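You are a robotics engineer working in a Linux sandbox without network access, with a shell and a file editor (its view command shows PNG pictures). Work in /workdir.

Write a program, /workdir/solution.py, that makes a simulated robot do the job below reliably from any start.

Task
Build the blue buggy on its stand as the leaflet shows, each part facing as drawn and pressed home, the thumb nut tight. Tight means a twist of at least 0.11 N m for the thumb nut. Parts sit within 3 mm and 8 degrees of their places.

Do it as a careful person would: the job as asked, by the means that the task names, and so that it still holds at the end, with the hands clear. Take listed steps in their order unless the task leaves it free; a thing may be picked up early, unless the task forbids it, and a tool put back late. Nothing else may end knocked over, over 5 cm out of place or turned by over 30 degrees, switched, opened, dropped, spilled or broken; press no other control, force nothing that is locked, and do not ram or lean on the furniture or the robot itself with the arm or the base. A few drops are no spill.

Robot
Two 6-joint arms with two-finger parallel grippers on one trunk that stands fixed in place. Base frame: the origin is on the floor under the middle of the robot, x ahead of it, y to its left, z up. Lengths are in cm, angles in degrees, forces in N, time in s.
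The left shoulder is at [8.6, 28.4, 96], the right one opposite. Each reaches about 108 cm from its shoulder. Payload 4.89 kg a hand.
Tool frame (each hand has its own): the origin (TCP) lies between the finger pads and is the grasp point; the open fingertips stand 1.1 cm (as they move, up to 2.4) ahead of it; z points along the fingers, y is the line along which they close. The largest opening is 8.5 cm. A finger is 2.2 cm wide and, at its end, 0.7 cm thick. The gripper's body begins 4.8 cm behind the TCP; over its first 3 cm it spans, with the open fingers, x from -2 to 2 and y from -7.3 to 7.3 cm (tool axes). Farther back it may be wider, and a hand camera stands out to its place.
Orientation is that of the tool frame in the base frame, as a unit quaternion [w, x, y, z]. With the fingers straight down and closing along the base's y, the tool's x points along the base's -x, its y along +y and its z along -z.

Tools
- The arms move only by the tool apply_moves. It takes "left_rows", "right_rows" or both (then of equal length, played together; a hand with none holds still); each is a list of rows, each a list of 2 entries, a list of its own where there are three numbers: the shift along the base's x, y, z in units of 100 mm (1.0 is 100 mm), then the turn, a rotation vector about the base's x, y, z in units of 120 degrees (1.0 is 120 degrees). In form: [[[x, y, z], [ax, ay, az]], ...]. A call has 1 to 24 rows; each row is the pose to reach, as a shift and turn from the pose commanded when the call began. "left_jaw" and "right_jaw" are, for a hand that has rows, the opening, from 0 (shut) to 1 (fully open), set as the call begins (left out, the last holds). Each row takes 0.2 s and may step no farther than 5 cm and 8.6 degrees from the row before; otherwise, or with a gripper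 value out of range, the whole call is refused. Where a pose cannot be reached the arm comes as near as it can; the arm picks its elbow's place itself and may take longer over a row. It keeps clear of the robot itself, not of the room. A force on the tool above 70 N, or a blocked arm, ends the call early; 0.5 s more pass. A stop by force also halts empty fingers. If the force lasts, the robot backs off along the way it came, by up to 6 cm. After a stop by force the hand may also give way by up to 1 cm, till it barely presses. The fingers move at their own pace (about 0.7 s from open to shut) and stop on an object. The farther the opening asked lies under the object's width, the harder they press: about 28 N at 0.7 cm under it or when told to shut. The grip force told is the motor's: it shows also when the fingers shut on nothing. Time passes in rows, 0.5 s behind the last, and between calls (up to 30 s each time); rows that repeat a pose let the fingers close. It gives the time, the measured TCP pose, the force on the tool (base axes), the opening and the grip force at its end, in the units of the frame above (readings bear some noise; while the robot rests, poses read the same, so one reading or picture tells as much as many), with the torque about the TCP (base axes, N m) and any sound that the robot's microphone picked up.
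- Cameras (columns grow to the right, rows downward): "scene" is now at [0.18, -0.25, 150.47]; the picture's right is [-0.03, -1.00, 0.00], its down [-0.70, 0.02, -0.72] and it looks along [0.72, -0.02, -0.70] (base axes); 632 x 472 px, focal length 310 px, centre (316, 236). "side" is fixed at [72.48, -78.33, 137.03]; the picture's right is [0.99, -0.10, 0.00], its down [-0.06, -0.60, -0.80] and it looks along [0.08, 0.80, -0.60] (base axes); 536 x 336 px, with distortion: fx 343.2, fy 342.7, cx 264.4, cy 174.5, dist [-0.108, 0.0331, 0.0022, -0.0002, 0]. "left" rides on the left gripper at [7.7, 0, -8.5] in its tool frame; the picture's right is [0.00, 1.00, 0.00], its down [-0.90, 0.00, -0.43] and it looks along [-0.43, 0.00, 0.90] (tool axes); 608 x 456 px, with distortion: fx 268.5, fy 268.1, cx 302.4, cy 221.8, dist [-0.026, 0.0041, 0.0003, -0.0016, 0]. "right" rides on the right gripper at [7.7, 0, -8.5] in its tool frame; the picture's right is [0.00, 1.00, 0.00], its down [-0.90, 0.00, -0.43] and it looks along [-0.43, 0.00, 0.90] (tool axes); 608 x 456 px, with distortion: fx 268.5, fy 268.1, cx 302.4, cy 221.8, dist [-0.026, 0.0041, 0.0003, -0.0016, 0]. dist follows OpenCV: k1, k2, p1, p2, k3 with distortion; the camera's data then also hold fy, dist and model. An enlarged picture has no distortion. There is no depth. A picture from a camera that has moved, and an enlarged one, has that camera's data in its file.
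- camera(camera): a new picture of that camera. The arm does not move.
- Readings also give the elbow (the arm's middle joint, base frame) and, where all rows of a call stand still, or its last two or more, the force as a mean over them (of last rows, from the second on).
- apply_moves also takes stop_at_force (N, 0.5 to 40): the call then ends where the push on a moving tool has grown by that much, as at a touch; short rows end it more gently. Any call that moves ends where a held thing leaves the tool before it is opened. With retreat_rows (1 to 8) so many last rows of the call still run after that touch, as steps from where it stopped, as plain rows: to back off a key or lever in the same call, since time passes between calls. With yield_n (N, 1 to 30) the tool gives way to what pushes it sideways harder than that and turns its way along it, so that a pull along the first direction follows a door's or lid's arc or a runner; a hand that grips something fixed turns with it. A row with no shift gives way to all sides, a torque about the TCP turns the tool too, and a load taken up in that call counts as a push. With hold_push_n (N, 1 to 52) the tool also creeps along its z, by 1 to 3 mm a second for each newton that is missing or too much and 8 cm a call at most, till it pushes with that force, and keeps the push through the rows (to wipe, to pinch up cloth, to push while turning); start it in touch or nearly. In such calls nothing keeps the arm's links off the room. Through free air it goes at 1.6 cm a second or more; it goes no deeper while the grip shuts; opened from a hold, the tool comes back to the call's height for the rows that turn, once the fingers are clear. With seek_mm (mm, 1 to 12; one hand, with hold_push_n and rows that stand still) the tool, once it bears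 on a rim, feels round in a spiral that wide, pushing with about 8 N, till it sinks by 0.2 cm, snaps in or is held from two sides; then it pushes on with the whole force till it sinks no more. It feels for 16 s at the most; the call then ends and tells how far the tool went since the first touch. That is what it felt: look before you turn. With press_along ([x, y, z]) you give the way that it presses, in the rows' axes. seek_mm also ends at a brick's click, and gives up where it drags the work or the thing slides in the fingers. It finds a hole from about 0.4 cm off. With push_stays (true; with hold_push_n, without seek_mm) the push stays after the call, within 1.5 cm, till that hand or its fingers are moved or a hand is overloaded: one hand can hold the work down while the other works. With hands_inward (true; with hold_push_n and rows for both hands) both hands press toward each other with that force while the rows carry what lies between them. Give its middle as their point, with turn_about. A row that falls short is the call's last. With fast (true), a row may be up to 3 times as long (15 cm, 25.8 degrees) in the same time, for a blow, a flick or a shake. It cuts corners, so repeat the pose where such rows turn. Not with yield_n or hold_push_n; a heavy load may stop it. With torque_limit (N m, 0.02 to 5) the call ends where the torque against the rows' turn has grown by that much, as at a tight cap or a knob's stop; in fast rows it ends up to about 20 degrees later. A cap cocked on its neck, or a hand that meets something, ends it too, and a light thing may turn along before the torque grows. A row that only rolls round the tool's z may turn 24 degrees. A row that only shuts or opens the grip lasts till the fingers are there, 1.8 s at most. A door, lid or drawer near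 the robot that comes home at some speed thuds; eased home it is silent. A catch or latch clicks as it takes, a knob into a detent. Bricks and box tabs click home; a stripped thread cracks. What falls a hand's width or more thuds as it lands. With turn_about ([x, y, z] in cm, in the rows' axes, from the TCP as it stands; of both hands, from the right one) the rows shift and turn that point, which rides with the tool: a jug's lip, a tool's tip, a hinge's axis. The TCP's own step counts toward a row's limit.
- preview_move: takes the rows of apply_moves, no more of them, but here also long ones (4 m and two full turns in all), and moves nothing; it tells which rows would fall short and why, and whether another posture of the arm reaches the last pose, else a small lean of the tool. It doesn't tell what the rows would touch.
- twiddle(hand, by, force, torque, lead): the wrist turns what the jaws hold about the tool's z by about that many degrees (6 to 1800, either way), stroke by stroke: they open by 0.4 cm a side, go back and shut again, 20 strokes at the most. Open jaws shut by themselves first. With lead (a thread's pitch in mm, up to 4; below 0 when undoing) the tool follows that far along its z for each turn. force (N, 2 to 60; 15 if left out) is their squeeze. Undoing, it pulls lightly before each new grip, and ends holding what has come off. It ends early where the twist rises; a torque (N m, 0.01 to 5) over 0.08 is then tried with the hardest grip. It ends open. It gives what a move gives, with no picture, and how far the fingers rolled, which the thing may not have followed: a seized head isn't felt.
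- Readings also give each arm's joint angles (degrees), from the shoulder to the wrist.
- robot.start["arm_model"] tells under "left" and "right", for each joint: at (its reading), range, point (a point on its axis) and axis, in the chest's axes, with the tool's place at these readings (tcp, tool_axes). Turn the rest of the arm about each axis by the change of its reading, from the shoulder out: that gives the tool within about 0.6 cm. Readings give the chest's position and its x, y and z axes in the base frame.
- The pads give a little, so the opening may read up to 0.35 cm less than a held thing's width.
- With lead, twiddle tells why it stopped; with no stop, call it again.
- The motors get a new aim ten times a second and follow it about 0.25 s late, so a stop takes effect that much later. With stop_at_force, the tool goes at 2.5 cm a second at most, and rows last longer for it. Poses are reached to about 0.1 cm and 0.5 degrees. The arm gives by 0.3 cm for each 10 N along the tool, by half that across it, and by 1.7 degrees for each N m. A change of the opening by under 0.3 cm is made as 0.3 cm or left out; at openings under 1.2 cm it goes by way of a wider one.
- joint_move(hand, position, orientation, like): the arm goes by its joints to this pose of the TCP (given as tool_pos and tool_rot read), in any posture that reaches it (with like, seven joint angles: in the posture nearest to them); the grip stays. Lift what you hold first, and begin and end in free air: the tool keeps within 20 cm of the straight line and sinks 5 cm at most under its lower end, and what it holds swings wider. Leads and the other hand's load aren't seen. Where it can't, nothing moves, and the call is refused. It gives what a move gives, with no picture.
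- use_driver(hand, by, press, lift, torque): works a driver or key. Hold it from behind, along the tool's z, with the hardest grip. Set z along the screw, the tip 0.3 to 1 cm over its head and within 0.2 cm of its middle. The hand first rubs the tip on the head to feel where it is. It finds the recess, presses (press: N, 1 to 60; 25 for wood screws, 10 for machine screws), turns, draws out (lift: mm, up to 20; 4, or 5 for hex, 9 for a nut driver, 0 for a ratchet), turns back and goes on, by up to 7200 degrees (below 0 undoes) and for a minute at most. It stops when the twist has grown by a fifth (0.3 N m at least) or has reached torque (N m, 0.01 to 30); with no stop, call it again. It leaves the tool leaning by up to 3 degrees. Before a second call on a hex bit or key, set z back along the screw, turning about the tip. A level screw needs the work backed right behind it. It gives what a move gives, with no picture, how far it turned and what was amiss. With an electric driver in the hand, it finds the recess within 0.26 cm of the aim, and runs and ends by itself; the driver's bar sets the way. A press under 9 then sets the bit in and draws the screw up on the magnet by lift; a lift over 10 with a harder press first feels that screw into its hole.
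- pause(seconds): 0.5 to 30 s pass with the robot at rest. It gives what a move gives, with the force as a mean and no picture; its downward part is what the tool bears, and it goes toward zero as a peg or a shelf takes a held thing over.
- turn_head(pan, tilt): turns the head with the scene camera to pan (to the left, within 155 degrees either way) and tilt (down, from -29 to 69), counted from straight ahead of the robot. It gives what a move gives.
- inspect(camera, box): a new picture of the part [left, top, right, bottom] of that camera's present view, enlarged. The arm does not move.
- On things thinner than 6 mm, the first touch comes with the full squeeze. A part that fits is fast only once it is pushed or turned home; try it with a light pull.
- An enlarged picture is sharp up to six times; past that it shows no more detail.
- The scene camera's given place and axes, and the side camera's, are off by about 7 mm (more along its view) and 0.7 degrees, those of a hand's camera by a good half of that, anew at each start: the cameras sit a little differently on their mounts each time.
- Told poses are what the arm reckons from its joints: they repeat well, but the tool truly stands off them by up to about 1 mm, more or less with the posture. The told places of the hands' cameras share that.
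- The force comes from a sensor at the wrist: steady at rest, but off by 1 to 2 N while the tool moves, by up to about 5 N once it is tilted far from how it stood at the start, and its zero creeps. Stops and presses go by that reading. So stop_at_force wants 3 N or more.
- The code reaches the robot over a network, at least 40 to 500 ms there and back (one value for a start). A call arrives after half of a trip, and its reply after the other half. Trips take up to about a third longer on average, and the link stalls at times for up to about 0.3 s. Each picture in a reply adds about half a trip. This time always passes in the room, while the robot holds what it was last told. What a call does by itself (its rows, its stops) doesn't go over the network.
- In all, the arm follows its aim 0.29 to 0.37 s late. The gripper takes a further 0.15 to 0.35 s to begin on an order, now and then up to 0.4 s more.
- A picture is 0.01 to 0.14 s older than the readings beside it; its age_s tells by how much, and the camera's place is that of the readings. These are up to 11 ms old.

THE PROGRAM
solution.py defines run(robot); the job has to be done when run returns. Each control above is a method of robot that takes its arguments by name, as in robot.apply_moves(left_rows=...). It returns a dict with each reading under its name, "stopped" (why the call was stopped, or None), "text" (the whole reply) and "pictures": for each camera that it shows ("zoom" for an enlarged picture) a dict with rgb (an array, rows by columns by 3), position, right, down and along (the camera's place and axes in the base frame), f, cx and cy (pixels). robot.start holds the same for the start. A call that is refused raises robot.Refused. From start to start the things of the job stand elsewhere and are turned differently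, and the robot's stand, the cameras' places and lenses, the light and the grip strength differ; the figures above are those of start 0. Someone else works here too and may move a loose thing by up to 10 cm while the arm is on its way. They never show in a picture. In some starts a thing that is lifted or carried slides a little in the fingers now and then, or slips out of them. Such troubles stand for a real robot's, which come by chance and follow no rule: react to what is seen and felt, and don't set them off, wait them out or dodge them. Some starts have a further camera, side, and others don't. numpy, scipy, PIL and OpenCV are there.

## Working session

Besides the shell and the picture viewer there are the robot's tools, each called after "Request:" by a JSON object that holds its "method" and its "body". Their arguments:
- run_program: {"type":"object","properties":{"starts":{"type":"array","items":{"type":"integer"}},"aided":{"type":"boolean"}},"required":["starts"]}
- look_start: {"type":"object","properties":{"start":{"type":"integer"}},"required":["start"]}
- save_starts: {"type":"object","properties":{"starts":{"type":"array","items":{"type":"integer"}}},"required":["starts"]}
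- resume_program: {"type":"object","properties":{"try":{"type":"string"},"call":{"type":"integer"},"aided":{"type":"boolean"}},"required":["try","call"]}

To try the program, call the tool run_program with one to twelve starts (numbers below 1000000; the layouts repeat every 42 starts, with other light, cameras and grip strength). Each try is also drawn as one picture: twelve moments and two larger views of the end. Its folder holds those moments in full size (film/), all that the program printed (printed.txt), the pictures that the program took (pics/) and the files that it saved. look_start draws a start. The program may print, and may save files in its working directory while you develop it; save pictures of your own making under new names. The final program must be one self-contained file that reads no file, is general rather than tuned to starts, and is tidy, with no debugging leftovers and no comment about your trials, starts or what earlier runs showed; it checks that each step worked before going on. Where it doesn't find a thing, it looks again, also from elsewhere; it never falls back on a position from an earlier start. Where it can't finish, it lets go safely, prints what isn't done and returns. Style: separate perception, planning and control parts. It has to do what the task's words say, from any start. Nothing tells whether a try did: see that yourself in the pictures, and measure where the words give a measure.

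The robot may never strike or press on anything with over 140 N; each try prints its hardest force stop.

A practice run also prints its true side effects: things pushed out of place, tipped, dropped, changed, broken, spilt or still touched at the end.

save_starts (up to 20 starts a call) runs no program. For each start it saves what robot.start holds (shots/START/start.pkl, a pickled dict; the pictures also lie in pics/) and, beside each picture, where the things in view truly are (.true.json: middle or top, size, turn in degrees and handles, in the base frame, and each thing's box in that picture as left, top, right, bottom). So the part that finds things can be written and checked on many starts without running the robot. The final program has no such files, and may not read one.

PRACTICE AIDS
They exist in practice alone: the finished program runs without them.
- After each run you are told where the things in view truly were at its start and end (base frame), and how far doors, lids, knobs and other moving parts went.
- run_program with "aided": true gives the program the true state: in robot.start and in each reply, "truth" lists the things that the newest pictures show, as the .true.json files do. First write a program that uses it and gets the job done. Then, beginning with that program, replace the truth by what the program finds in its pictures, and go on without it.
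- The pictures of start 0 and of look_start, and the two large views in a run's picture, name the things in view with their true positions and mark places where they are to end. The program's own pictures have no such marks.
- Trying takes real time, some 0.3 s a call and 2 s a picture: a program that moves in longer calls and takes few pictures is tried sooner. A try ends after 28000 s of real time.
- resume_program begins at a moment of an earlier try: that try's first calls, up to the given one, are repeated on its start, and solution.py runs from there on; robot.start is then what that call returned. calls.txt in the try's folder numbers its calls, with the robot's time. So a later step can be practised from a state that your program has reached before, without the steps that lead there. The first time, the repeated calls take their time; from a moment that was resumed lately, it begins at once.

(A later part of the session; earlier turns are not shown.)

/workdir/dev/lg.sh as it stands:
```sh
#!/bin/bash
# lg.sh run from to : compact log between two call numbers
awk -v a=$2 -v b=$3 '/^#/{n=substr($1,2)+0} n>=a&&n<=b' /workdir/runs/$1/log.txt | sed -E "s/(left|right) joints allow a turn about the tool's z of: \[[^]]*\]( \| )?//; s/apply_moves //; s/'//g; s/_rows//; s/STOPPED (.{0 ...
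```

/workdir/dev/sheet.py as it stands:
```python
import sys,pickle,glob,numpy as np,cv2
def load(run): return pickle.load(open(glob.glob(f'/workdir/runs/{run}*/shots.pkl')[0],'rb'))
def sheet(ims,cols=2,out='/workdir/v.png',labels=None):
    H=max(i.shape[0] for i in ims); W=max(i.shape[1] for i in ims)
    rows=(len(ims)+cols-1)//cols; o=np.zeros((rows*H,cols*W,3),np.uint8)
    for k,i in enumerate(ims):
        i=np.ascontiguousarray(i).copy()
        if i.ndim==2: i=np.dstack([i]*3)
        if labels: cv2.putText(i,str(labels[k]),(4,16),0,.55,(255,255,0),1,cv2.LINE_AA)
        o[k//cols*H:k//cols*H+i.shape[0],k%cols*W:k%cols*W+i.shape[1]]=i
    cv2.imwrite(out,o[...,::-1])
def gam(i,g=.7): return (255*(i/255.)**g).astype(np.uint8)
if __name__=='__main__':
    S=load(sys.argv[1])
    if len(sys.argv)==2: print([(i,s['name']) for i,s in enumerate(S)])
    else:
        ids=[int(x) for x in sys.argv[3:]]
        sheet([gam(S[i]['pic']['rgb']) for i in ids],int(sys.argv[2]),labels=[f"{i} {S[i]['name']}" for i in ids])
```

```bash
cd /workdir; cat src/32_grasps.py; cat dev/env.py; cat dev/trailer.py
```

```text
SWEEP = 0.3
CLEARANCE = 3.5
MOST_TILT = 68
REGRASP_COST = 10
NUDGE = 2.5
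ROOM_COSTS = np.array([np.inf, 6, 2.5, 0.7, 0, 0])


@dataclass
class Holds:
    """Ways to hold a part: the tool's poses in the part's frame, their widths and their costs."""
    poses: np.ndarray
    widths: np.ndarray
    costs: np.ndarray

    def __getitem__(self, index):
        return Holds(self.poses[index], self.widths[index], self.costs[index])


def under_pad(points, offsets):
    """How far each (x, z) point lies within the pad, for each (x, z) place of the pad's tip."""
    across, along = np.moveaxis(points[None] - offsets[:, None], -1, 0)
    return np.minimum(PAD_HALF_WIDTH - abs(across), -along)


def pinch_holds(shape, pinch):
    """The holds by one pair of faces, from all round, that bite well and touch nothing else."""
    spans, normal = np.array(pinch.spans, float), np.eye(3)[pinch.axis]
    centre, width = spans.mean(1), np.ptp(spans[pinch.axis])
    face = np.unique(grid(*[np.linspace(*span, 9) for span in spans]) * (1 - normal), axis=0)
    face -= centre * (1 - normal)
    body = np.r_[shape.skin_points[:600], shape.outline] - centre
    proud = body[abs(body @ normal) > width / 2 + 0.04]
    offsets = grid(np.arange(-3, 4) * 0.3, np.arange(-0.5, 1.3, 0.2))
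    for heading in np.arange(0, 360, pinch.step):
        along = turn(normal, heading) @ np.roll(normal, 1)
        plane = np.array([np.cross(normal, along), along])
        cover = under_pad(face @ plane.T, offsets)
        touch = np.clip(cover, 0, 0.2) + 1e-9
        bite, off_centre = cover.max(1), norm(touch @ face / touch.sum(1)[:, None])
        costs = pinch.cost + 6 * np.fmax(0.75 - bite, 0) + 1.5 * off_centre + 0.5 * abs(offsets[:, 0])
        tools = offsets - [0, fingertip(width)]
        fine = (bite > 0.25) & (tools[:, 1] - (body @ along).min() < 4.4) & \
            ~np.any(under_pad(proud @ plane.T, offsets) > -0.12, axis=1)
        for s in BOTH:
            rot = np.c_[s * plane[0], s * normal, along]
            yield pose(centre + tools[fine] @ plane, rot), np.full(fine.sum(), width), costs[fine]


@lru_cache(None)
def holds_of(kind):
    found = [holds for pinch in kind.pinches for holds in pinch_holds(kind.shape, pinch)]
    return Holds(*map(np.concatenate, zip(*found)))


def tilt(tools):
    return angle(tools[..., :3, 2], -Z)


def way_out(tools):
    """The most upright direction in which the pads slide off what they hold."""
    closing = tools[..., :3, 1]
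    return unit(Z - closing * closing[..., 2:])


def leaning(tools):
    """The cost of a tool's tilt, and of closing the fingers along a slope."""
    tilts, slopes = tilt(tools), abs(90 - angle(tools[..., :3, 1], Z))
    return np.where(tilts < MOST_TILT, (tilts / 45) ** 4 + (slopes / 30) ** 2, np.inf)


def crowding(room, tools, widths):
    """The cost of too little room round the open fingers and the hand."""
    costs = np.zeros(len(tools))
    for width in np.unique(widths):
        these = np.flatnonzero(widths == width)
        fingers, hand = gripper_points(width, SWEEP)
        kept = room(tools[these], fingers)
        free = these[kept > 0]
        kept[kept > 0] = np.minimum(kept[kept > 0], np.fmax(room(tools[free], hand) - 1, 0))
        costs[these] = ROOM_COSTS[kept]
    return costs


def rest_pose(shape, up):
    """The shape's pose on the floor z = 0, with its middle over the origin."""
    rot = shortest_turn(up, Z)
    return pose(np.r_[-(rot @ shape.middle)[:2], -(shape.outline @ rot[2]).min()], rot)


def yard(shape):
    """Points just over the floor on which a shape and the fingers round it stand."""
    reach = np.array([0, 0.3, 0.6, 1]) * (shape.radius + 1.5)
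    return (reach[:, None, None] * (turn(Z, np.arange(0, 360, 20)) @ X)).reshape(-1, 3) + 0.4 * Z


def least_over_twins(kind, where, holds, cost_of):
    """For each hold, its least cost over the twins of a part's pose, and that twin."""
    twins = kind.twins(where)
    costs = np.array([cost_of(twin @ holds.poses, holds.widths) for twin in twins])
    return costs.min(0), twins[costs.argmin(0)]


def on_bare_table(tools, widths):
    """The cost of tool poses over a floor z = 0 with nothing else about."""
    def room(poses, points):
        lowest = (poses[:, 2, :3].astype('f') @ points.T.astype('f')).min(1, initial=np.inf)
        return np.searchsorted(Relief.MARGINS, lowest + poses[:, 2, 3])

    costs = leaning(tools)
    able = np.isfinite(costs)
    costs[able] += crowding(room, tools[able], widths[able])
    return costs


def rest_costs(kind, holds):
    """For each of a part's rests and each hold, the cost of standing the hand there."""
    return np.array([least_over_twins(kind, rest_pose(kind.shape, up), holds, on_bare_table)[0]
                     for up in kind.rests])


@lru_cache(None)
def usual_rest_costs(kind):
    return rest_costs(kind, holds_of(kind))


@dataclass
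class Pick:
    """How to take a part: with which hand, by which hold, and from which twin of its pose."""
    cost: float
    side: str
    hold: Holds
    twin: np.ndarray
    opening: float = 0.0


class GraspPlanner:
    """Chooses holds that bring a part to its slot, by way of rests on the table if need be."""

    def __init__(self, world, arms):
        self.world, self.arms = world, arms
        self.failures = []

    def stance(self, side, relief, tools, widths):
        """The cost of standing an arm with its fingers round a part at each tool pose."""
        arm, costs = self.arms[side], leaning(tools)
        able = np.flatnonzero(np.isfinite(costs))
        joints = arm.solve(tools[able])
        lifted = arm.solve(shifted(tools[able], CLEARANCE * Z))
        costs[able] += (arm.strain(joints) + arm.strain(lifted)) * 0.7
        able, joints = able[np.isfinite(costs[able])], joints[np.isfinite(costs[able])]
        costs[able[~relief.admits(arm, joints)]] = np.inf
        costs[able] += crowding(relief.room, tools[able], widths[able])
        for share in (0.33, 0.67, 1):
            sloping = np.flatnonzero(np.isfinite(costs) & (abs(tools[:, 2, 1]) > 0.08))
            above = shifted(tools[sloping], share * CLEARANCE * way_out(tools[sloping]))
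            costs[sloping] += crowding(relief.room, above, widths[sloping]) / 2
        for failed in self.failures:
            alike = (tools[:, :3, :3] * failed[:3, :3]).sum((1, 2)) > 2.93
            costs += 4 * (alike & (norm(tools[:, :3, 3] - failed[:3, 3]) < 2))
        return costs

    def fitting(self, side, relief, part, holds):
        """For each hold, the cost of putting the part in with it, and the twin of the goal.

        Beyond the stance, it counts that the tool pushes upright and the camera looks from above.
        """
        def cost_of(tools, widths):
            low_sight = np.fmax(angle(tools[:, :3, :3] @ TOWARD_CAMERA, Z) - 55, 0)
            return self.stance(side, relief, tools, widths) + 1.5 * (tilt(tools) / 30) ** 2 + \
                2 * (low_sight / 20) ** 2

        costs, goals = least_over_twins(part.kind, self.world.goal(part), holds, cost_of)
        if part.slot.sideways and side != part.slot.side:
            costs[:] = np.inf
        if part.slot.pitch:
            aside = norm(np.cross(holds.poses[:, :3, 3], holds.poses[:, :3, 2]))
            costs += np.where((tilt(holds.poses) < 5) & (aside < 0.25), tilt(holds.poses), np.inf)
        return costs + holds.costs, goals

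    def onward(self, relief, part):
        """The cost still to come after either hand takes a part by each hold, and from each rest."""
        holds, resting = holds_of(part.kind), usual_rest_costs(part.kind)
        held = fitting = np.array([self.fitting(side, relief, part, holds)[0] for side in self.arms])
        for _ in range(3):
            lying = (resting + holds.costs + held.min(0)).min(1) + \
                REGRASP_COST * (1 + part.regrasps / 2)
            held = np.minimum(fitting, (resting + lying[:, None]).min(0))
        return dict(zip(self.arms, held + holds.costs)), lying

    def pick(self, part):
        """The best way to take a part from where it lies, or None."""
        relief, holds, picks = Relief(self.world, part), holds_of(part.kind), []
        for side, ahead in self.onward(relief, part)[0].items():
            useful = np.flatnonzero(np.isfinite(ahead))
            if len(useful):
                costs, twins = least_over_twins(part.kind, part.pose, holds[useful],
                                                partial(self.stance, side, relief))
                costs += ahead[useful] + 0.1 * max(-SIDES[side] * part.middle[1], 0)
                best = costs.argmin()
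                picks.append(Pick(costs[best], side, holds[useful[best]], twins[best]))
        pick = min(picks, key=lambda p: p.cost, default=None)
        if pick is None or np.isinf(pick.cost):
            return None
        tool, width = pick.twin @ pick.hold.poses, pick.hold.widths
        way_down = shifted(tool, np.linspace(0, CLEARANCE, 4)[:, None] * way_out(tool))
        sweeps = [sweep for sweep in (0.5, 0.75) if width + 2 * sweep <= FULL_OPENING and
                  relief.room(way_down, np.concatenate(gripper_points(width, sweep))).min() >= 2]
        pick.opening = width + 2 * max(sweeps, default=SWEEP)
        return pick

    def regrip(self, part):
        """A hand, a tool pose and an opening that stand the fingers round a part in its slot."""
        relief, holds = Relief(self.world, part), holds_of(part.kind)
        side, costs, goals = min(((side, *self.fitting(side, relief, part, holds))
                                  for side in self.arms), key=lambda plan: plan[1].min())
        best = costs.argmin()
        tool = part.kind.nearest_twin(part.pose, goals[best]) @ holds.poses[best]
        return side, tool, holds.widths[best] + 1.2

    def place(self, side, part, grip, gap):
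        """Where a held part should go: its pose there, and whether that's its slot; or None."""
        relief = Relief(self.world, part)
        hold = Holds(inverse(grip)[None], np.array([round(gap, 1)]), np.zeros(1))
        (cost,), (goal,) = self.fitting(side, relief, part, hold)
        cost = np.inf if part.unread else cost
        ahead, lying = self.onward(relief, part)
        by_rest = rest_costs(part.kind, hold)[:, 0] + lying
        for rest in np.argsort(by_rest):
            if by_rest[rest] < cost - 3:
                where = self._resting_place(side, relief, part, hold, rest, ahead)
                if where is not None:
                    return where, False
        return (goal, True) if np.isfinite(cost) else None

    def _resting_place(self, side, relief, part, hold, rest, ahead):
        """A free place and a heading at which the part can be laid down and taken up anew."""
        kind, holds, spots = part.kind, holds_of(part.kind), self.world.resting_places()
        flat, brink = rest_pose(kind.shape, kind.rests[rest]), self.world.edge + kind.shape.radius
        spots = spots[(relief.room(pose(spots), yard(kind.shape)) >= 3) & (spots[:, 0] > brink + 1.5)]
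        if not len(spots):
            return None
        spots = np.random.default_rng(len(self.failures)).permutation(spots)[:150]
        stands = pose(spots[:, None], turn(Z, np.arange(0, 360, 15))).reshape(-1, 4, 4)

        def cost_at(places, hand, by):
            twin = least_over_twins(kind, flat, by, on_bare_table)[1][0]
            return twin, self.stance(hand, relief, places @ twin @ by.poses[0],
                                     by.widths.repeat(len(places)))

        laid, costs = cost_at(stands, side, hold)
        costs += 4 * np.exp((brink - stands[:, 0, 3]) / 3) + \
            0.03 * abs(stands[:, 1, 3] - self.world.chassis.pose[1, 3])
        short, retakes = np.argsort(costs)[:900], []
        for taker, rest_of_way in ahead.items():
            ranked = np.argsort(usual_rest_costs(kind)[rest] + rest_of_way)[:100]
            unlike = np.unique(holds.poses[ranked, :3, :3].round(2), True, axis=0)[1]
            retakes += [cost_at(stands[short], taker, holds[[k]])[1] + rest_of_way[k]
                        for k in ranked[np.sort(unlike)[:6]]]
        costs = costs[short] + np.min(retakes, axis=0)
        return stands[short[costs.argmin()]] @ laid if np.isfinite(costs.min()) else None

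    def nudge(self, part):
        """A hand, a tool pose and a stroke of its shut fingers that push a part into the open."""
        relief, with_part = Relief(self.world, part), Relief(self.world)
        body = apply(part.pose, 0.85 * part.shape.skin_points[:150] + 0.15 * part.shape.middle)
        foot = np.r_[part.middle[:2], apply(part.pose, part.shape.outline)[:, 2].min()]
        rots = outlook(*grid(np.arange(0, 360, 90), (-20, 0, 20)).T)
        offsets = grid([-2.1], np.arange(-3, 4) * 0.4, (0.3, 0.6, 0.9))
        shut, plans = np.zeros(len(offsets) * len(rots)), []
        for frame, side in itertools.product(turn(Z, np.arange(0, 360, 20)), self.arms):
            way, stroke = frame @ X, frame @ X * (NUDGE + 1)
            tips = foot + offsets @ frame.T + way * ((body - foot) @ way).min()
            tools = pose(tips[:, None], frame @ rots).reshape(-1, 4, 4) @ pose(-fingertip(0) * Z)
            costs = self.stance(side, with_part, tools, shut) + \
                3 * abs(offsets[:, 1:]).sum(1).repeat(len(rots))
            for share in (0.33, 0.67, 1):
                costs += self.stance(side, relief, shifted(tools, share * stroke), shut) / 3
            sunk = relief.sunk(body + np.linspace(0, NUDGE, 7)[:, None, None] * way)
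            drop = foot[2] - self.world.floor_under(foot + (NUDGE + 1) * way)
            costs += 100 * (sunk.max() - sunk[0]) + 12 * np.clip(drop, 0, 1) + \
                20 * relief.sunk(foot + NUDGE * way + yard(part.shape))
            plans.append((costs.min(), side, tools[costs.argmin()], stroke))
        cost, *plan = min(plans, key=lambda p: p[0])
        return plan if np.isfinite(cost) else None

    def touch(self, part, point, way, sides):
        """A hand and a tool pose that set the shut fingertips on a part, or None.

        They meet it on the line that runs along the way through one of its points.
        """
        skin = apply(part.pose, part.shape.skin_points - point) - part.pose[:3, 3]
        reach = 0.9 if way[2] < -0.5 else 0.4
        target = apply(part.pose, point) + way * (skin[norm(np.cross(skin, way)) < reach] @ way).min()
        if way[2] < -0.5:
            rots = np.concatenate([turn(Y, -lean) @ outlook(np.arange(0, 360, 15), 0) for lean in (0, 8)])
            tips = np.array([0, 0, fingertip(0)])
        else:
            rots = np.concatenate([turn(Y, -lean) @ outlook(swing(Z, X, way), np.arange(20, 41, 5))
                                   for lean in (0, 10, 20)])
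            tips = np.array([0.08 - PAD_HALF_WIDTH, 0, fingertip(0) - 0.1])
        tools, relief = pose(target - rots @ tips, rots), Relief(self.world, part)
        costs = np.array([self.stance(side, relief, tools, np.zeros(len(tools))) for side in sides])
        side, best = np.unravel_index(np.argmin(costs + tilt(tools) / 10), costs.shape)
        return (sides[side], tools[best]) if np.isfinite(costs[side, best]) else None
import sys,os,glob,json,time,pickle; sys.path.insert(0,'/workdir/dev')
from sheet import *
for _f in sorted(glob.glob('/workdir/src/*.py')): exec(compile(open(_f).read(),_f,'exec'))
np.set_printoptions(precision=2,suppress=True,linewidth=200)
def overlay(v,items,col=(0,255,0),im=None):
    if im is None: im=gam(v.rgb.astype(np.uint8)).copy()
    for i,(sh,T) in enumerate(items):
        _,pts,_,w=sh.contour(apply(inverse(T),v.eye),1500); pts=apply(T,pts)
        if len(pts)==0: continue
        for (a,b) in v.project(pts[v.shows(pts,items[:i]+items[i+1:])]): cv2.circle(im,(int(a*16+8),int(b*16+8)),8,col,-1,cv2.LINE_AA,4)
    return im
KINDS={'motor':MOTOR,'clamp':CLAMP,'nut':NUT,'wheel':WHEEL,'controller':CONTROLLER,'shield':SHIELD,'pack':BATTERY,'receiver':RECEIVER,'sensor':SENSOR,'lamp':LAMP}
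RUNS=['009_start0','010_start6','010_start9','010_start15','010_start22']
def dataset(run):
    """views, chassis pose, [(name, hand, pose, views)]"""
    S=load(run); ch,errs=pickle.load(open(f'/workdir/dev/cal_{run}.pkl','rb')); P=pickle.load(open('/workdir/dev/poses.pkl','rb')); cams={}
    for s in S:
        if s['hand'] not in cams: cams[s['hand']]=Camera(s['pic']); cams[s['hand']].error=errs[s['hand']]
        s['v']=View(s['pic'],cams[s['hand']],[(gripper_shape(8.5),pose(*s['tool']))] if 'tool' in s else [])
    for h in cams: learn_white([s['v'] for s in S if s['hand']==h and s['name'][:2] in('ch','C','L','R')])
    L=[s for s in S if s['hand']!='scene' and s['name'][:2] not in('ch','ca')]
    return S,ch,[(L[i]['name'].split('_')[0],L[i]['hand'],P[run,i//3],[s['v'] for s in L[i:i+3]]) for i in range(0,len(L),3)],{'left':P[run,'lcard'],'right':P[run,'rcard']}
from PIL import Image
def looks(run):
    """the looks of a dev run as Views (with .n, .rec), and the fits"""
    d=f'/workdir/runs/{run}'; L,F=pickle.load(open(d+'/looks.pkl','rb'))
    files=sorted(glob.glob(d+'/pics/*_zoom.png'),key=lambda f:int(os.path.basename(f).split('_')[0]))[-len(L):]; out={}
    for rec,f in zip(L,files):
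        j=json.load(open(f[:-4]+'.json')); pic=dict(rgb=np.array(Image.open(f).convert('RGB')),f=rec['focal'],cx=rec['centre'][0]+.5,cy=rec['centre'][1]+.5,position=rec['told'][:3,3],right=rec['told'][:3,0],down=rec['told'][:3,1],along=rec['told'][:3,2])
        cam=Camera(pic); st=rec['state']
        cam.error,cam.white=(st['head'][1:] if rec['side']=='scene' else st['hands'][rec['side']][:2])
        v=View(pic,cam,[(gripper_shape(round(rec['gap'],1)),rec['tool'])] if rec['side']!='scene' else []); v.n=rec['n']; v.rec=rec; v.file=f; out[v.n]=v
    return out,F
def world_of(st):
    w=World(); w.chassis.pose,w.stand.pose,w.level,w.edge,w.bare_places=(st[k] for k in('chassis','stand','level','edge','bare'))
    for s,c in w.cards.items(): c.pose=st['cards'][s]
    for p,v in zip(w.parts,st['parts']): p.pose,p.fitted,p.doubtful=v
    return w
SHAPES={'chassis':CHASSIS,**{k:v.shape for k,v in KINDS.items()}}
def planner_of(st):
    w=world_of(st); s=st['start']; chest=pose(s['chest position'],squared(s['chest axes']))
    return w,GraspPlanner(w,{k:Kinematics(s['arm_model'][k],chest) for k in SIDES})
def state_at(run,n):
    d=f'/workdir/runs/{run}'; L,F=pickle.load(open(d+'/looks.pkl','rb'))
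    return min((r for r in L if r['n']>=n),key=lambda r:r['n'])


# ---------------- development trailer ----------------
import pickle, time, traceback, base64, zlib, sys
np.set_printoptions(precision=2, suppress=True, linewidth=200)
DEV = dict(n=FIRST_CALL, looks=[], builder=None, log=open('log.txt', 'w'), t0=time.time(), truth=None)
def log(*a):
    DEV['log'].write(' '.join(f'{x:.2f}' if isinstance(x, float) else str(x) for x in a) + '\n'); DEV['log'].flush()
_print = print
def print(*a):
    log('PRINT', *a)
    if len(a) == 1 or a[0] == 'GAVE UP': _print(f"[{DEV['n']}]", *[f'{x:.2f}' if isinstance(x, float) else x for x in a])
_call = Link.call
def call(self, control, **k):
    DEV['n'] += 1
    r = _call(self, control, **k)
    if r.get('truth'): DEV['truth'] = r['truth']
    sides = [k['hand']] if 'hand' in k else [x for x in SIDES if x + '_rows' in k]
    opts = {a: (len(b) if a.endswith('rows') else np.round(b, 2).tolist() if not isinstance(b, str) else b) for a, b in k.items()}
    s = f"#{DEV['n']} {r.get('clock')} {control} {opts}"
    for side in sides: s += f" -> {r[side + '_tool_pos']} F{r[side + '_ft_force']} gap {r[side + '_finger_gap']}"
    known = ('clock', 'left_', 'right_', 'chest', 'head pan', 'truth', 'stopped', 'right joints', 'left joints')
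    extra = [l for l in r['text'].split('\n') if l.strip() and not l.startswith(known)]
    log(s, 'STOPPED ' + str(r['stopped']) if r['stopped'] else '', ' | '.join(extra)[:600] if control not in ('inspect', 'camera') else '')
    return r
Link.call = call
def snapshot():
    b = DEV['builder']; w = b.world
    return dict(chassis=w.chassis.pose, stand=w.stand.pose, cards={s: c.pose for s, c in w.cards.items()}, level=w.level, edge=w.edge, bare=w.bare_places,
                parts=[(p.pose, p.fitted, p.doubtful) for p in w.parts], head=(b.scout.head.told, b.scout.head.camera.error, b.scout.head.camera.white),
                hands={s: (h.camera.error, h.camera.white, h.mount) for s, h in b.arms.hands.items()}, start=DEV['start'])
def wrap_look(cls):
    f = cls.look
    def look(self, point, half):
        v = f(self, point, half); v.n = DEV['n']
        DEV['looks'].append(dict(n=v.n, side=getattr(self, 'side', 'scene'), told=v.told, focal=v.focal, centre=v.centre, gap=getattr(self, 'gap', None), tool=getattr(self, 'pose', None),
                                 grip=getattr(self, 'grip', None), load=self.load.slot.name if getattr(self, 'load', None) else None, state=snapshot(), truth=DEV['truth']))
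        return v
    cls.look = look
wrap_look(Hand); wrap_look(Head)
FITS = []
_judge = judge
def shape_name(shape):
    return next((s.name.split()[-1] for s in SLOTS if s.kind.shape is shape), 'chassis' if shape is CHASSIS else 'card')
def note(label, views, shape, fit, before=None):
    FITS.append(([v.n for v in views if hasattr(v, 'n')], shape_name(shape), label, fit.pose))
    d = '' if before is None else twist_between(before, fit.pose) * [1, 1, 1, 57.3, 57.3, 57.3]
    log('   FIT', label, shape_name(shape), FITS[-1][0], f'e{fit.edges:.2f} p{fit.paint:.2f} n{fit.seen}', apply(fit.pose, shape.middle), 'up', fit.pose[2, :3], d)
def judge(views, shape, where, *a, **k):
    fit = _judge(views, shape, where, *a, **k)
    caller = sys._getframe(1)
    if caller.f_code.co_name == '<genexpr>' and 'part' in caller.f_locals: note('_check', views, shape, fit, where)
    if 'self' in caller.f_locals and isinstance(caller.f_locals['self'], (Carrier, Fitter, Scout)): note(caller.f_code.co_name, views, shape, fit, where)
    return fit
def wrap_fit(name, get):
    f = globals()[name]
    def g(*a):
        views, shape, before = get(*a); fit = f(*a); note(name, views, shape, fit, before); return fit
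    globals()[name] = g
wrap_fit('find_near', lambda v, p, w: (v, p.shape, p.pose))
wrap_fit('track_chassis', lambda v, w, r: (v, CHASSIS, w.chassis.pose))
wrap_fit('fit_card', lambda v, p, w: (v, p.shape, p.pose))
wrap_fit('find_chassis', lambda v, *a: ([v], CHASSIS, None))
wrap_fit('find_in_hand', lambda v, p, t, g, o: ([v], p.shape, t @ g))
_misfit = misfit
def misfit(part, chassis, where):
    r = _misfit(part, chassis, where); local = part.kind.nearest_twin(inverse(chassis) @ where, part.slot.place)
    if r[1] < 3: log('   MISFIT', part.slot.name, np.array(r), twist_between(part.slot.place, local) * [1, 1, 1, 57.3, 57.3, 57.3])
    return r
_pick = GraspPlanner.pick
def pick(self, part):
    k = _pick(self, part)
    log('   PICK', part.slot.name, k and f'{k.side} cost {k.cost:.1f} hold {k.hold.costs:.1f} w {k.hold.widths:.2f} open {k.opening:.1f} tilt {tilt(k.twin @ k.hold.poses):.0f} at {k.hold.poses[:3, 3]}'); return k
GraspPlanner.pick = pick
_place = GraspPlanner.place
def place(self, side, part, grip, gap):
    r = _place(self, side, part, grip, gap)
    log('   PLACE', r and f'slot={r[1]} {r[0][:3, 3]} up {r[0][2, :3]} tilt {tilt(r[0] @ inverse(grip)):.0f}'); return r
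GraspPlanner.place = place
_locate = Scout.locate
def locate(self, part, *a):
    log('== locate', part.slot.name); return _locate(self, part, *a)
Scout.locate = locate
_install = Builder.install
def install(self, part):
    if part.fitted: return
    pickle.dump(snapshot(), open(f"state_{DEV['n']}.pkl", 'wb'))
    if STOP_AT and part.slot.name == STOP_AT: raise Setback('dev stop')
    log('===== install', part.slot.name, 'from call', DEV['n'], 'real', int(time.time() - DEV['t0']))
    try: _install(self, part)
    except Setback as e:
        print('GAVE UP', e)
        if self.world.chassis.doubtful: raise
Builder.install = install
_init = Builder.__init__
def init(self, robot):
    state = STATE and pickle.loads(zlib.decompress(base64.b64decode(STATE)))
    if state:
        class Resumed:
            start = {**state['start'], **{k: v for k, v in robot.start.items() if k != 'pictures'}}
            def __getattr__(s, n): return getattr(robot, n)
        for p in Resumed.start['pictures'].values(): p['rgb'] = np.zeros(p['shape'])
        _init(self, Resumed()); w = self.world
        w.chassis.pose, w.stand.pose, w.level, w.edge, w.bare_places = (state[k] for k in ('chassis', 'stand', 'level', 'edge', 'bare'))
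        for s, c in w.cards.items(): c.pose = state['cards'][s]
        for p, v in zip(w.parts, state['parts']): p.pose, p.fitted, p.doubtful = v
        h = self.scout.head; h.told, h.camera.error, h.camera.white = state['head']
        for s, h in self.arms.hands.items(): h.camera.error, h.camera.white, h.mount = state['hands'][s]
        self.scout.survey = lambda: None
    else: _init(self, robot)
    st = state['start'] if state else robot.start
    DEV['start'] = {**{k: st[k] for k in ('arm_model', 'chest position', 'chest axes')},
                    'pictures': {n: {**{k: v for k, v in p.items() if k != 'rgb'}, 'shape': p['rgb'].shape} for n, p in st['pictures'].items()}}
    DEV['builder'] = self
Builder.__init__ = init
_run = run
def run(robot):
    try: (EXPERIMENT or _run)(robot)
    except Exception: print(traceback.format_exc()[-900:])
    pickle.dump((DEV['looks'], FITS), open('looks.pkl', 'wb'))
    _print('calls', DEV['n'], 'pictures', len(DEV['looks']), 'real', int(time.time() - DEV['t0']))
```

```bash
cd /workdir; dev/lg.sh 018_start1 562 612 230; cat dev/w4.py; cat dev/w5.py
```

```text
#562 1259.0 {stop_at_force: 16, right: 24} -> [69.85, -5.86, 81.77] F[-0.1, 2.7, 6.8] gap 1.72 STOPPED stopped in row 20 (right hand): force
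PRINT right lamp force 16 True left -0.08
#563 1261.1 {right: 1, right_jaw: 0.3} -> [69.85, -5.86, 81.77] F[-0.7, 1.1, 1.9] gap 2.52  
#564 1262.9 {right: 5} -> [69.83, -5.88, 85.11] F[-0.8, 1.4, 1.4] gap 2.52  
#565 1264.0 {right: 1} -> [69.85, -5.87, 86.16] F[-0.5, 0.8, 1.6] gap 2.52  
#566 1266.1 {right: 7, right_jaw: 1.0} -> [69.49, -2.53, 92.79] F[-0.1, 0.0, 0.8] gap 8.52  
#567 None inspect {camera: right, box: [243, 177, 372, 274]}  
#568 1269.5 {right: 12, right_jaw: 1.0} -> [68.44, -5.8, 92.33] F[0.2, 0.8, 0.7] gap 8.52  
#569 1271.6 {right: 7} -> [67.78, -7.56, 92.01] F[0.0, 0.3, 0.3] gap 8.52  
#570 None inspect {camera: right, box: [243, 178, 373, 275]}  
   FIT track_chassis chassis [567, 570] e0.68 p0.63 n266 [78.47  0.06 80.67] up [0. 0. 1.] [ 0.13  0.08  0.02  0.01 -0.2   0.1 ]
   FIT _check lamp [567, 570] e0.73 p0.57 n440 [69.87 -3.76 80.42] up [ 0.01 -0.    1.  ] [-0.01  0.07  0.06 -0.68 -0.29  1.38]
   FIT _check lamp [567, 570] e0.73 p0.57 n440 [69.87 -3.76 80.42] up [ 0.01 -0.    1.  ] [-0.04 -0.02  0.   -0.24 -0.48  1.37]
   MISFIT right lamp [0.   0.04 1.45] [-0.04 -0.02  0.   -0.19 -0.51  1.35]
===== install left lamp from call 570 real 2153
   PICK left lamp left cost 29.5 hold 1.7 w 1.73 open 3.2 tilt 11 at [ 0.04 -2.3   0.32]
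#571 1275.9 {right: 13, right_jaw: 1.0} -> [51.97, -46.99, 105.95] F[-0.2, -0.1, 0.6] gap 8.52  
#572 1280.8 {left: 16, left_jaw: 0.38} -> [92.43, 12.48, 80.61] F[-0.1, -1.1, 0.5] gap 3.2  
#573 None inspect {camera: left, box: [235, 163, 346, 247]}  
   FIT pick lamp [573] e0.81 p0.53 n306 [91.33 12.   74.9 ] up [-0.   -1.   -0.07] [-0.03  0.01 -0.    0.49  0.06  0.18]
#574 1283.0 {left: 2} -> [92.33, 12.41, 79.58] F[-0.2, -1.0, 0.7] gap 3.2  
#575 1285.1 {left: 7, stop_at_force: 5} -> [92.32, 12.33, 77.14] F[-1.0, -1.2, 1.1] gap 3.2  
#576 1286.6 {left: 1, left_jaw: 0.0} -> [92.32, 12.34, 77.13] F[-0.5, -1.4, 1.1] gap 1.72  
#577 1288.3 {left: 5} -> [92.34, 12.35, 80.67] F[-0.4, -0.8, 0.6] gap 1.72  
#578 None inspect {camera: left, box: [221, 197, 358, 300]}  
   FIT find_in_hand lamp [578] e0.73 p0.18 n257 [91.35 12.01 78.45] up [-0.   -1.   -0.07] [ 0.01  0.04  0.02 -0.15  0.12 -0.09]
   PLACE slot=False [72.33 33.51 74.9 ] up [ 0. -1.  0.] tilt 15
#579 1293.3 {left: 12} -> [81.17, 23.86, 80.35] F[0.2, -0.6, 0.1] gap 1.72  
#580 1296.0 {left: 10} -> [72.08, 33.32, 80.19] F[-0.5, 0.2, -0.3] gap 1.72  
#581 1297.2 {left: 1, stop_at_force: 10} -> [72.08, 33.33, 79.17] F[-0.6, 0.6, -0.3] gap 1.72  
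#582 None inspect {camera: left, box: [222, 198, 359, 301]}  
   FIT find_in_hand lamp [582] e0.77 p0.10 n257 [72.74 33.95 76.91] up [-0.   -1.   -0.01] [ 0.    0.    0.02  0.12 -0.06 -0.07]
#583 1298.7 {left: 2} -> [72.06, 33.34, 78.17] F[-0.6, -0.1, -1.1] gap 1.72  
#584 1300.8 {left: 7, stop_at_force: 3} -> [72.09, 33.31, 77.17] F[-0.1, 0.3, -0.1] gap 1.72  
#585 1302.3 {left: 1, left_jaw: 0.3} -> [72.09, 33.31, 77.18] F[-0.1, 0.7, 0.1] gap 2.52  
#586 1304.1 {left: 5} -> [72.09, 33.32, 80.68] F[-0.1, 0.1, 0.3] gap 2.52  
== locate left lamp
#587 1306.2 {left: 3, left_jaw: 1.0} -> [74.88, 37.66, 86.6] F[-0.2, 0.4, -0.3] gap 8.52  
#588 None inspect {camera: left, box: [243, 184, 348, 263]}  
#589 1309.5 {left: 12, left_jaw: 1.0} -> [69.47, 36.22, 86.59] F[-0.3, -0.4, 0.0] gap 8.52  
#590 1310.5 {left: 1} -> [69.05, 36.13, 86.6] F[0.0, -0.2, 0.2] gap 8.52  
#591 None inspect {camera: left, box: [242, 185, 347, 264]}  
   FIT find_near lamp [588, 591] e0.75 p0.50 n554 [72.93 34.15 74.74] up [-0.   -0.98  0.19] [ 0.17  0.23 -0.05 -7.9   7.91  0.1 ]
   PICK left lamp left cost 13.8 hold 2.6 w 1.73 open 3.2 tilt 56 at [ 0.04 -1.25  2.23]
#592 1315.2 {left: 12, left_jaw: 0.38} -> [70.44, 33.5, 82.04] F[-0.9, -2.6, 1.6] gap 3.24  
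#593 1316.9 {left: 5} -> [71.11, 32.35, 80.01] F[-1.0, -3.8, 2.5] gap 3.24  
#594 None inspect {camera: left, box: [244, 248, 343, 322]}  
   FIT pick lamp [594] e0.81 p0.36 n218 [72.9  34.14 74.73] up [-0.   -0.98  0.19] [-0.02 -0.01 -0.   -0.11  0.15  0.13]
#595 1318.2 {left: 2} -> [71.09, 32.35, 78.94] F[-1.0, -3.6, 3.0] gap 3.24  
#596 1320.4 {left: 7, stop_at_force: 5} -> [71.16, 32.27, 76.49] F[-1.1, -3.7, 2.9] gap 3.24  
#597 1321.7 {left: 1, left_jaw: 0.0} -> [71.15, 32.26, 76.48] F[-0.4, -3.3, 2.9] gap 1.72  
#598 1323.4 {left: 5} -> [71.12, 32.26, 80.03] F[-0.9, -4.1, 2.4] gap 1.72  
#599 None inspect {camera: left, box: [231, 218, 351, 308]}  
   FIT find_in_hand lamp [599] e0.71 p0.24 n207 [73.03 34.13 78.27] up [-0.   -0.98  0.19] [ 0.08  0.02  0.01 -0.19 -0.12 -0.7 ]
   PLACE slot=True [69.75  3.79 81.04] up [ 0. -0.  1.] tilt 22
#600 1326.2 {left: 2} -> [71.12, 32.37, 87.04] F[-0.9, -4.0, 2.4] gap 1.72  
#601 1329.3 {left: 12} -> [70.57, 20.35, 87.03] F[-0.9, -2.8, 2.2] gap 1.72  
#602 1332.4 {left: 12} -> [70.04, 8.94, 86.99] F[-0.5, -2.4, 1.8] gap 1.72  
#603 1334.5 {left: 7} -> [69.86, 2.56, 87.02] F[-1.5, -1.5, 1.8] gap 1.72  
#604 1336.0 {left: 2, stop_at_force: 10} -> [69.81, 2.56, 85.24] F[-1.0, -1.7, 2.2] gap 1.72  
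#605 None inspect {camera: left, box: [232, 217, 352, 307]}  
   FIT find_in_hand lamp [605] e0.75 p0.00 n218 [69.8   3.89 82.18] up [-0.01  0.    1.  ] [-0.    0.09 -0.08  0.17  0.27  0.12]
#606 None inspect {camera: left, box: [203, 167, 384, 303]}  
   FIT find_in_hand lamp [606] e0.73 p0.00 n219 [69.8   3.99 82.13] up [-0.01  0.    1.  ] [ 0.    0.09 -0.07  0.07  0.07  0.07]
   FIT _line_up chassis [606] e0.67 p0.56 n40 [78.41 -0.04 80.64] up [ 0. -0.  1.] [ 0.07 -0.01 -0.01 -0.   -0.   -0.01]
#607 1338.0 {left: 1} -> [69.9, 2.36, 84.62] F[-0.4, -1.8, 1.7] gap 1.72  
#608 1339.9 {left: 10, stop_at_force: 4} -> [69.81, 2.37, 84.12] F[-0.7, -1.8, 1.6] gap 1.72 STOPPED stopped in row 6 (left hand): force
PRINT left lamp left 0.63
#609 1341.5 {left: 7, stop_at_force: 8} -> [69.8, 2.37, 84.12] F[-1.0, -1.0, 2.6] gap 1.72 STOPPED stopped in row 5 (left hand): force
PRINT left lamp left after push 0.63
#610 1358.8 {left: 2, hold_push_n: 8, press_along: [0.0, -0.0, -1.0], seek_mm: 2} -> [69.78, 2.6, 83.58] F[0.2, -3.6, 8.8] gap 1.72  the left tool went since the first touch: [-0.01, 0.25, -0.49]
PRINT left lamp left after seek 0.09
#611 1364.4 {stop_at_force: 12, left: 24} -> [69.77, 2.61, 83.28] F[-0.7, -2.3, 5.6] gap 1.72 STOPPED stopped in row 24 (left hand): force
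PRINT left lamp force 12 True left -0.21
#612 1365.7 {left: 1, left_jaw: 0.3} -> [69.76, 2.59, 83.16] F[-1.0, -2.1, 1.5] gap 2.52  
import re,glob,sys
for f in sorted(sum([glob.glob(f'/workdir/runs/{r}_start*/log.txt') for r in sys.argv[1:]],[])):
    on=False; print('==',f.split('/')[-2])
    for l in open(f):
        if l.startswith('===== install'): on='wheel' in l
        if not on: continue
        if 'FIT _line_up' in l: lu=l.split()[4:7]+[l[l.rindex('['):].strip()]
        if 'FIT find_in_hand' in l: ih=l[l.index(']')+1:].strip()
        if re.match(r'PRINT \w+ wheel left -?\d',l): print('  ',l[6:].strip(),'| inhand',ih,'| chassis',*lu)
        if 'FIT _check' in l and float(l.split(' e')[1][:4])>0.4: ck=l[l.index(']')+1:].strip(); 
        if 'FIT _check' in l and float(l.split(' e')[1][:4])>0.4 and 'first' not in dir(): pass
        if 'FIT _check' in l and float(l.split(' e')[1][:4])>0.4: print('        check',ck)
        if 'MISFIT' in l: mf=l
        if 'MISFIT' in l and 'FIT _check' in prev: print('        ',l.strip())
        prev=l
from env import *
import re
ims=[]
for run in ('018_start0','018_start1','018_start3','018_start5','018_start7','018_start8','018_start2','018_start11'):
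    V,F=looks(run); on=False; seen=set()
    for l in open(f'/workdir/runs/{run}/log.txt'):
        if l.startswith('===== install'): on='wheel' in l
        if not on: continue
        if 'PICK' in l: new=True; pk=l
        if 'FIT find_in_hand' in l: n=int(re.search(r'\[(\d+)\]',l)[1]); (first:=n) if 0 else None
        if 'FIT find_in_hand' in l and V[n].scale(V[n].rec['tool'][:3,3])>60: close=n
        m=re.match(r'PRINT (\w+) wheel left (-?[\d.]+)',l)
        if m and new:
            new=False; v=V[close]; im=gam(v.rgb.astype(np.uint8)).copy(); im=cv2.resize(im,(405,304),interpolation=cv2.INTER_AREA)
            cv2.putText(im,f'{run[4:]} {close} {m[1]} {m[2]}',(4,18),0,.6,(255,255,0),2); ims.append(im); print(run,close,m[1],m[2],pk.strip()[17:],v.rec['grip'][:3].round(2).tolist())
ims=ims[:20]+[ims[0]*0]*(20-len(ims))
Image.fromarray(np.vstack([np.hstack(ims[i:i+4]) for i in range(0,20,4)])).save('/workdir/v.png')
```

```bash
cd /workdir; cat src/30_kinematics.py | sed -n 85,152p; cat src/20_views.py | sed -n 1,110p
```

```text
        self.roof = self._grow(self.grown[-1][::10, ::10].copy(), 5)

    @staticmethod
    def _grow(heights, cells):
        size = 2 * round(cells) + 1
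        return cv2.dilate(heights, cv2.getStructuringElement(cv2.MORPH_ELLIPSE, (size, size)))

    def _raise(self, heights, corners, planes, solid):
        """Draws one convex solid."""
        low, high = (np.clip((end[:2] - self.corner) / self.CELL, 0, heights.shape).astype(int)
                     for end in (corners.min(0) - solid.rounding, corners.max(0) + solid.rounding + 0.1))
        window = heights[low[0]:high[0], low[1]:high[1]]
        centres = self.corner + (grid(*map(np.arange, low, high)) + 0.5) * self.CELL
        slopes = np.where(abs(planes[:, 2]) < 1e-4, 1e-4, planes[:, 2])
        levels = -(centres @ planes[:, :2].T + planes[:, 3] - 0.02) / slopes
        top, bottom = levels[:, slopes > 0].min(1), levels[:, slopes < 0].max(1)
        np.maximum(window, np.where(top >= bottom, top, 0).reshape(window.shape), out=window)

    def _above(self, heights, points, cell):
        cells = ((points[..., :2] - self.corner) / cell).astype(np.int32)
        cells = np.clip(cells, 0, np.array(heights.shape, np.int32) - 1)
        return points[..., 2] > heights[cells[..., 0], cells[..., 1]]

    def sunk(self, points):
        """For each set of points, the share of them that lies within things."""
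        return 1 - self._above(self.grown[0], points, self.CELL).mean(-1)

    def room(self, poses, points, least=0):
        """For each pose, how many of the margins the points that it carries keep."""
        kept = np.zeros(len(poses), int)
        for start in range(0, len(poses), 300):
            clear = np.arange(start, min(start + 300, len(poses)))
            placed = apply(poses[clear].astype(np.float32), points.astype(np.float32))
            for level in range(least, len(self.grown)):
                above = self._above(self.grown[level], placed, self.CELL).all(1)
                clear, placed = clear[above], placed[above]
                kept[clear] = level + 1
        return kept

    def admits(self, arm, joints):
        """For rows of joint angles, whether the arm stays off the wall and above everything."""
        points = arm.forward(np.nan_to_num(joints))[1]
        return np.all(points[..., 1] < self.wall - ARM_RADIUS, axis=1) & \
            self._above(self.roof, points[:, 3:] - WRIST_RADIUS * Z, 10 * self.CELL).all(1)


def hull_points(solids, spacing):
    """Points along the solids' edges and over their faces."""
    points = []
    for solid in solids:
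        for triangle in solid.corners[ConvexHull(solid.corners).simplices]:
            count = int(norm(triangle - np.roll(triangle, 1, 0)).max() / spacing * 2) + 1
            shares = grid(*[np.arange(count + 1) / count] * 2)
            shares = shares[shares.sum(1) < 1.001]
            points.append(np.c_[shares, 1 - shares.sum(1)] @ triangle)
    points = np.concatenate([solid.corners for solid in solids] + points)
    first = np.unique(np.rint(points / spacing), axis=0, return_index=True)[1]
    return np.concatenate([solid.corners for solid in solids] + [points[first]])


@lru_cache(256)
def gripper_points(gap, sweep):
    """Points on the fingers, and on the rest of the hand, as it opens from a gap by a sweep."""
    return hull_points(finger_solids(gap, sweep), 0.4), hull_points(hand_solids(gap + sweep), 1.3)


def all_gripper_points(gap):
    return np.concatenate(gripper_points(round(float(gap), 1), 0))

# ======================================================================================
# Perception
# ======================================================================================

def told_pose(picture):
    return pose(picture['position'], squared([picture[k] for k in ('right', 'down', 'along')]))


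def in_sight(points, eye, things):
    """Which points none of the things hides from the eye."""
    seen = np.ones(len(points), bool)
    rays = unit(points - eye)
    for shape, where in things:
        near = norm(np.cross(rays, apply(where, shape.middle) - eye)) < shape.radius
        near = np.flatnonzero(near & seen)
        if len(near):
            back = inverse(where)
            seen[near] = ~shape.hides(apply(back, points[near]), apply(back, eye))
    return seen


class Camera:
    """A camera's lens, and what is learnt about it: its error on its mount, its colour cast."""

    def __init__(self, picture):
        self.focal, self.centre = picture['f'], np.array([picture['cx'], picture['cy']])
        self.size = np.array(picture['rgb'].shape[1::-1])
        self.error = np.eye(4)
        self.white = None

    def box_around(self, told, point, half):
        """The part of the picture that reaches half a width to either side of a point."""
        local = apply(inverse(told @ self.error), point)
        depth = max(local[2], 1)
        reach = np.minimum(half * self.focal / depth * np.array([1, 0.75]), self.size / 2 - 1)
        middle = np.clip(local[:2] / depth * self.focal + self.centre, reach, self.size - reach)
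        return [int(edge) for edge in (*(middle - reach), *(middle + reach))]


class View:
    """An enlarged picture, with the things that may stand between it and what it shows."""

    def __init__(self, picture, camera, blockers=()):
        self.camera, self.blockers = camera, list(blockers)
        self.rgb = np.asarray(picture['rgb'], np.float32)
        self.focal, self.centre = picture['f'], np.array([picture['cx'], picture['cy']]) - 0.5
        self.told = told_pose(picture)
        self.size = np.array(self.rgb.shape[1::-1])

    @property
    def pose(self):
        return self.told @ self.camera.error

    @property
    def eye(self):
        return self.pose[:3, 3]

    def project(self, points):
        local = apply(inverse(self.pose), points)
        return local[..., :2] / np.maximum(local[..., 2:], 0.1) * self.focal + self.centre

    def on_level(self, pixels, height):
        """Where the rays through some pixels meet a level plane."""
        flat = (np.asarray(pixels, float) - self.centre) / self.focal
        rays = np.concatenate([flat, np.ones_like(flat[..., :1])], -1) @ self.pose[:3, :3].T
        return self.eye + rays * (height - self.eye[2]) / np.minimum(rays[..., 2:], -1e-3)

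    def scale(self, point):
        """Pixels to the cm at a point."""
        return self.focal / max((point - self.eye) @ self.pose[:3, 2], 0.1)

    def shows(self, points, others=()):
        """Which points lie in the picture with no blocker or other thing before them."""
        pixels = self.project(points)
        seen = np.all((pixels > 3) & (pixels < self.size - 4), axis=1)
        seen[seen] = in_sight(points[seen], self.eye, [*self.blockers, *others])
        return seen

    def sample(self, pixels, image=None):
        pixels = pixels.astype(np.float32)
        return cv2.remap(self.rgb if image is None else image, pixels[..., 0], pixels[..., 1],
                         cv2.INTER_LINEAR, borderMode=cv2.BORDER_REPLICATE)


@dataclass
class EdgeHits:
    """Model edges in one view, and the steps in colour found on either side of them."""
    index: np.ndarray
    normals: np.ndarray
    levers: np.ndarray
    weights: np.ndarray
    offsets: np.ndarray
    strengths: np.ndarray
    pixel: float

    def match(self, twist, spread):
        """Each edge's likeliest offset after the twist, and how far to trust it."""
        moved = self.levers @ twist
        spread = max(spread, 0.8 * self.pixel)
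        odds = self.strengths * np.exp(-0.5 * ((self.offsets - moved[:, None]) / spread) ** 2)
        best = odds.argmax(1)[:, None]
        odds, offsets = (np.take_along_axis(v, best, 1)[:, 0] for v in (odds, self.offsets))
        return offsets, self.weights * odds


def find_edges(view, shape, where, reach, others=(), most=400):
    """Looks for steps in colour within reach of the shape's edges."""
    index, points, normals, weights = shape.contour(apply(inverse(where), view.eye), most)
    points, normals = apply(where, points), normals @ where[:3, :3].T
```

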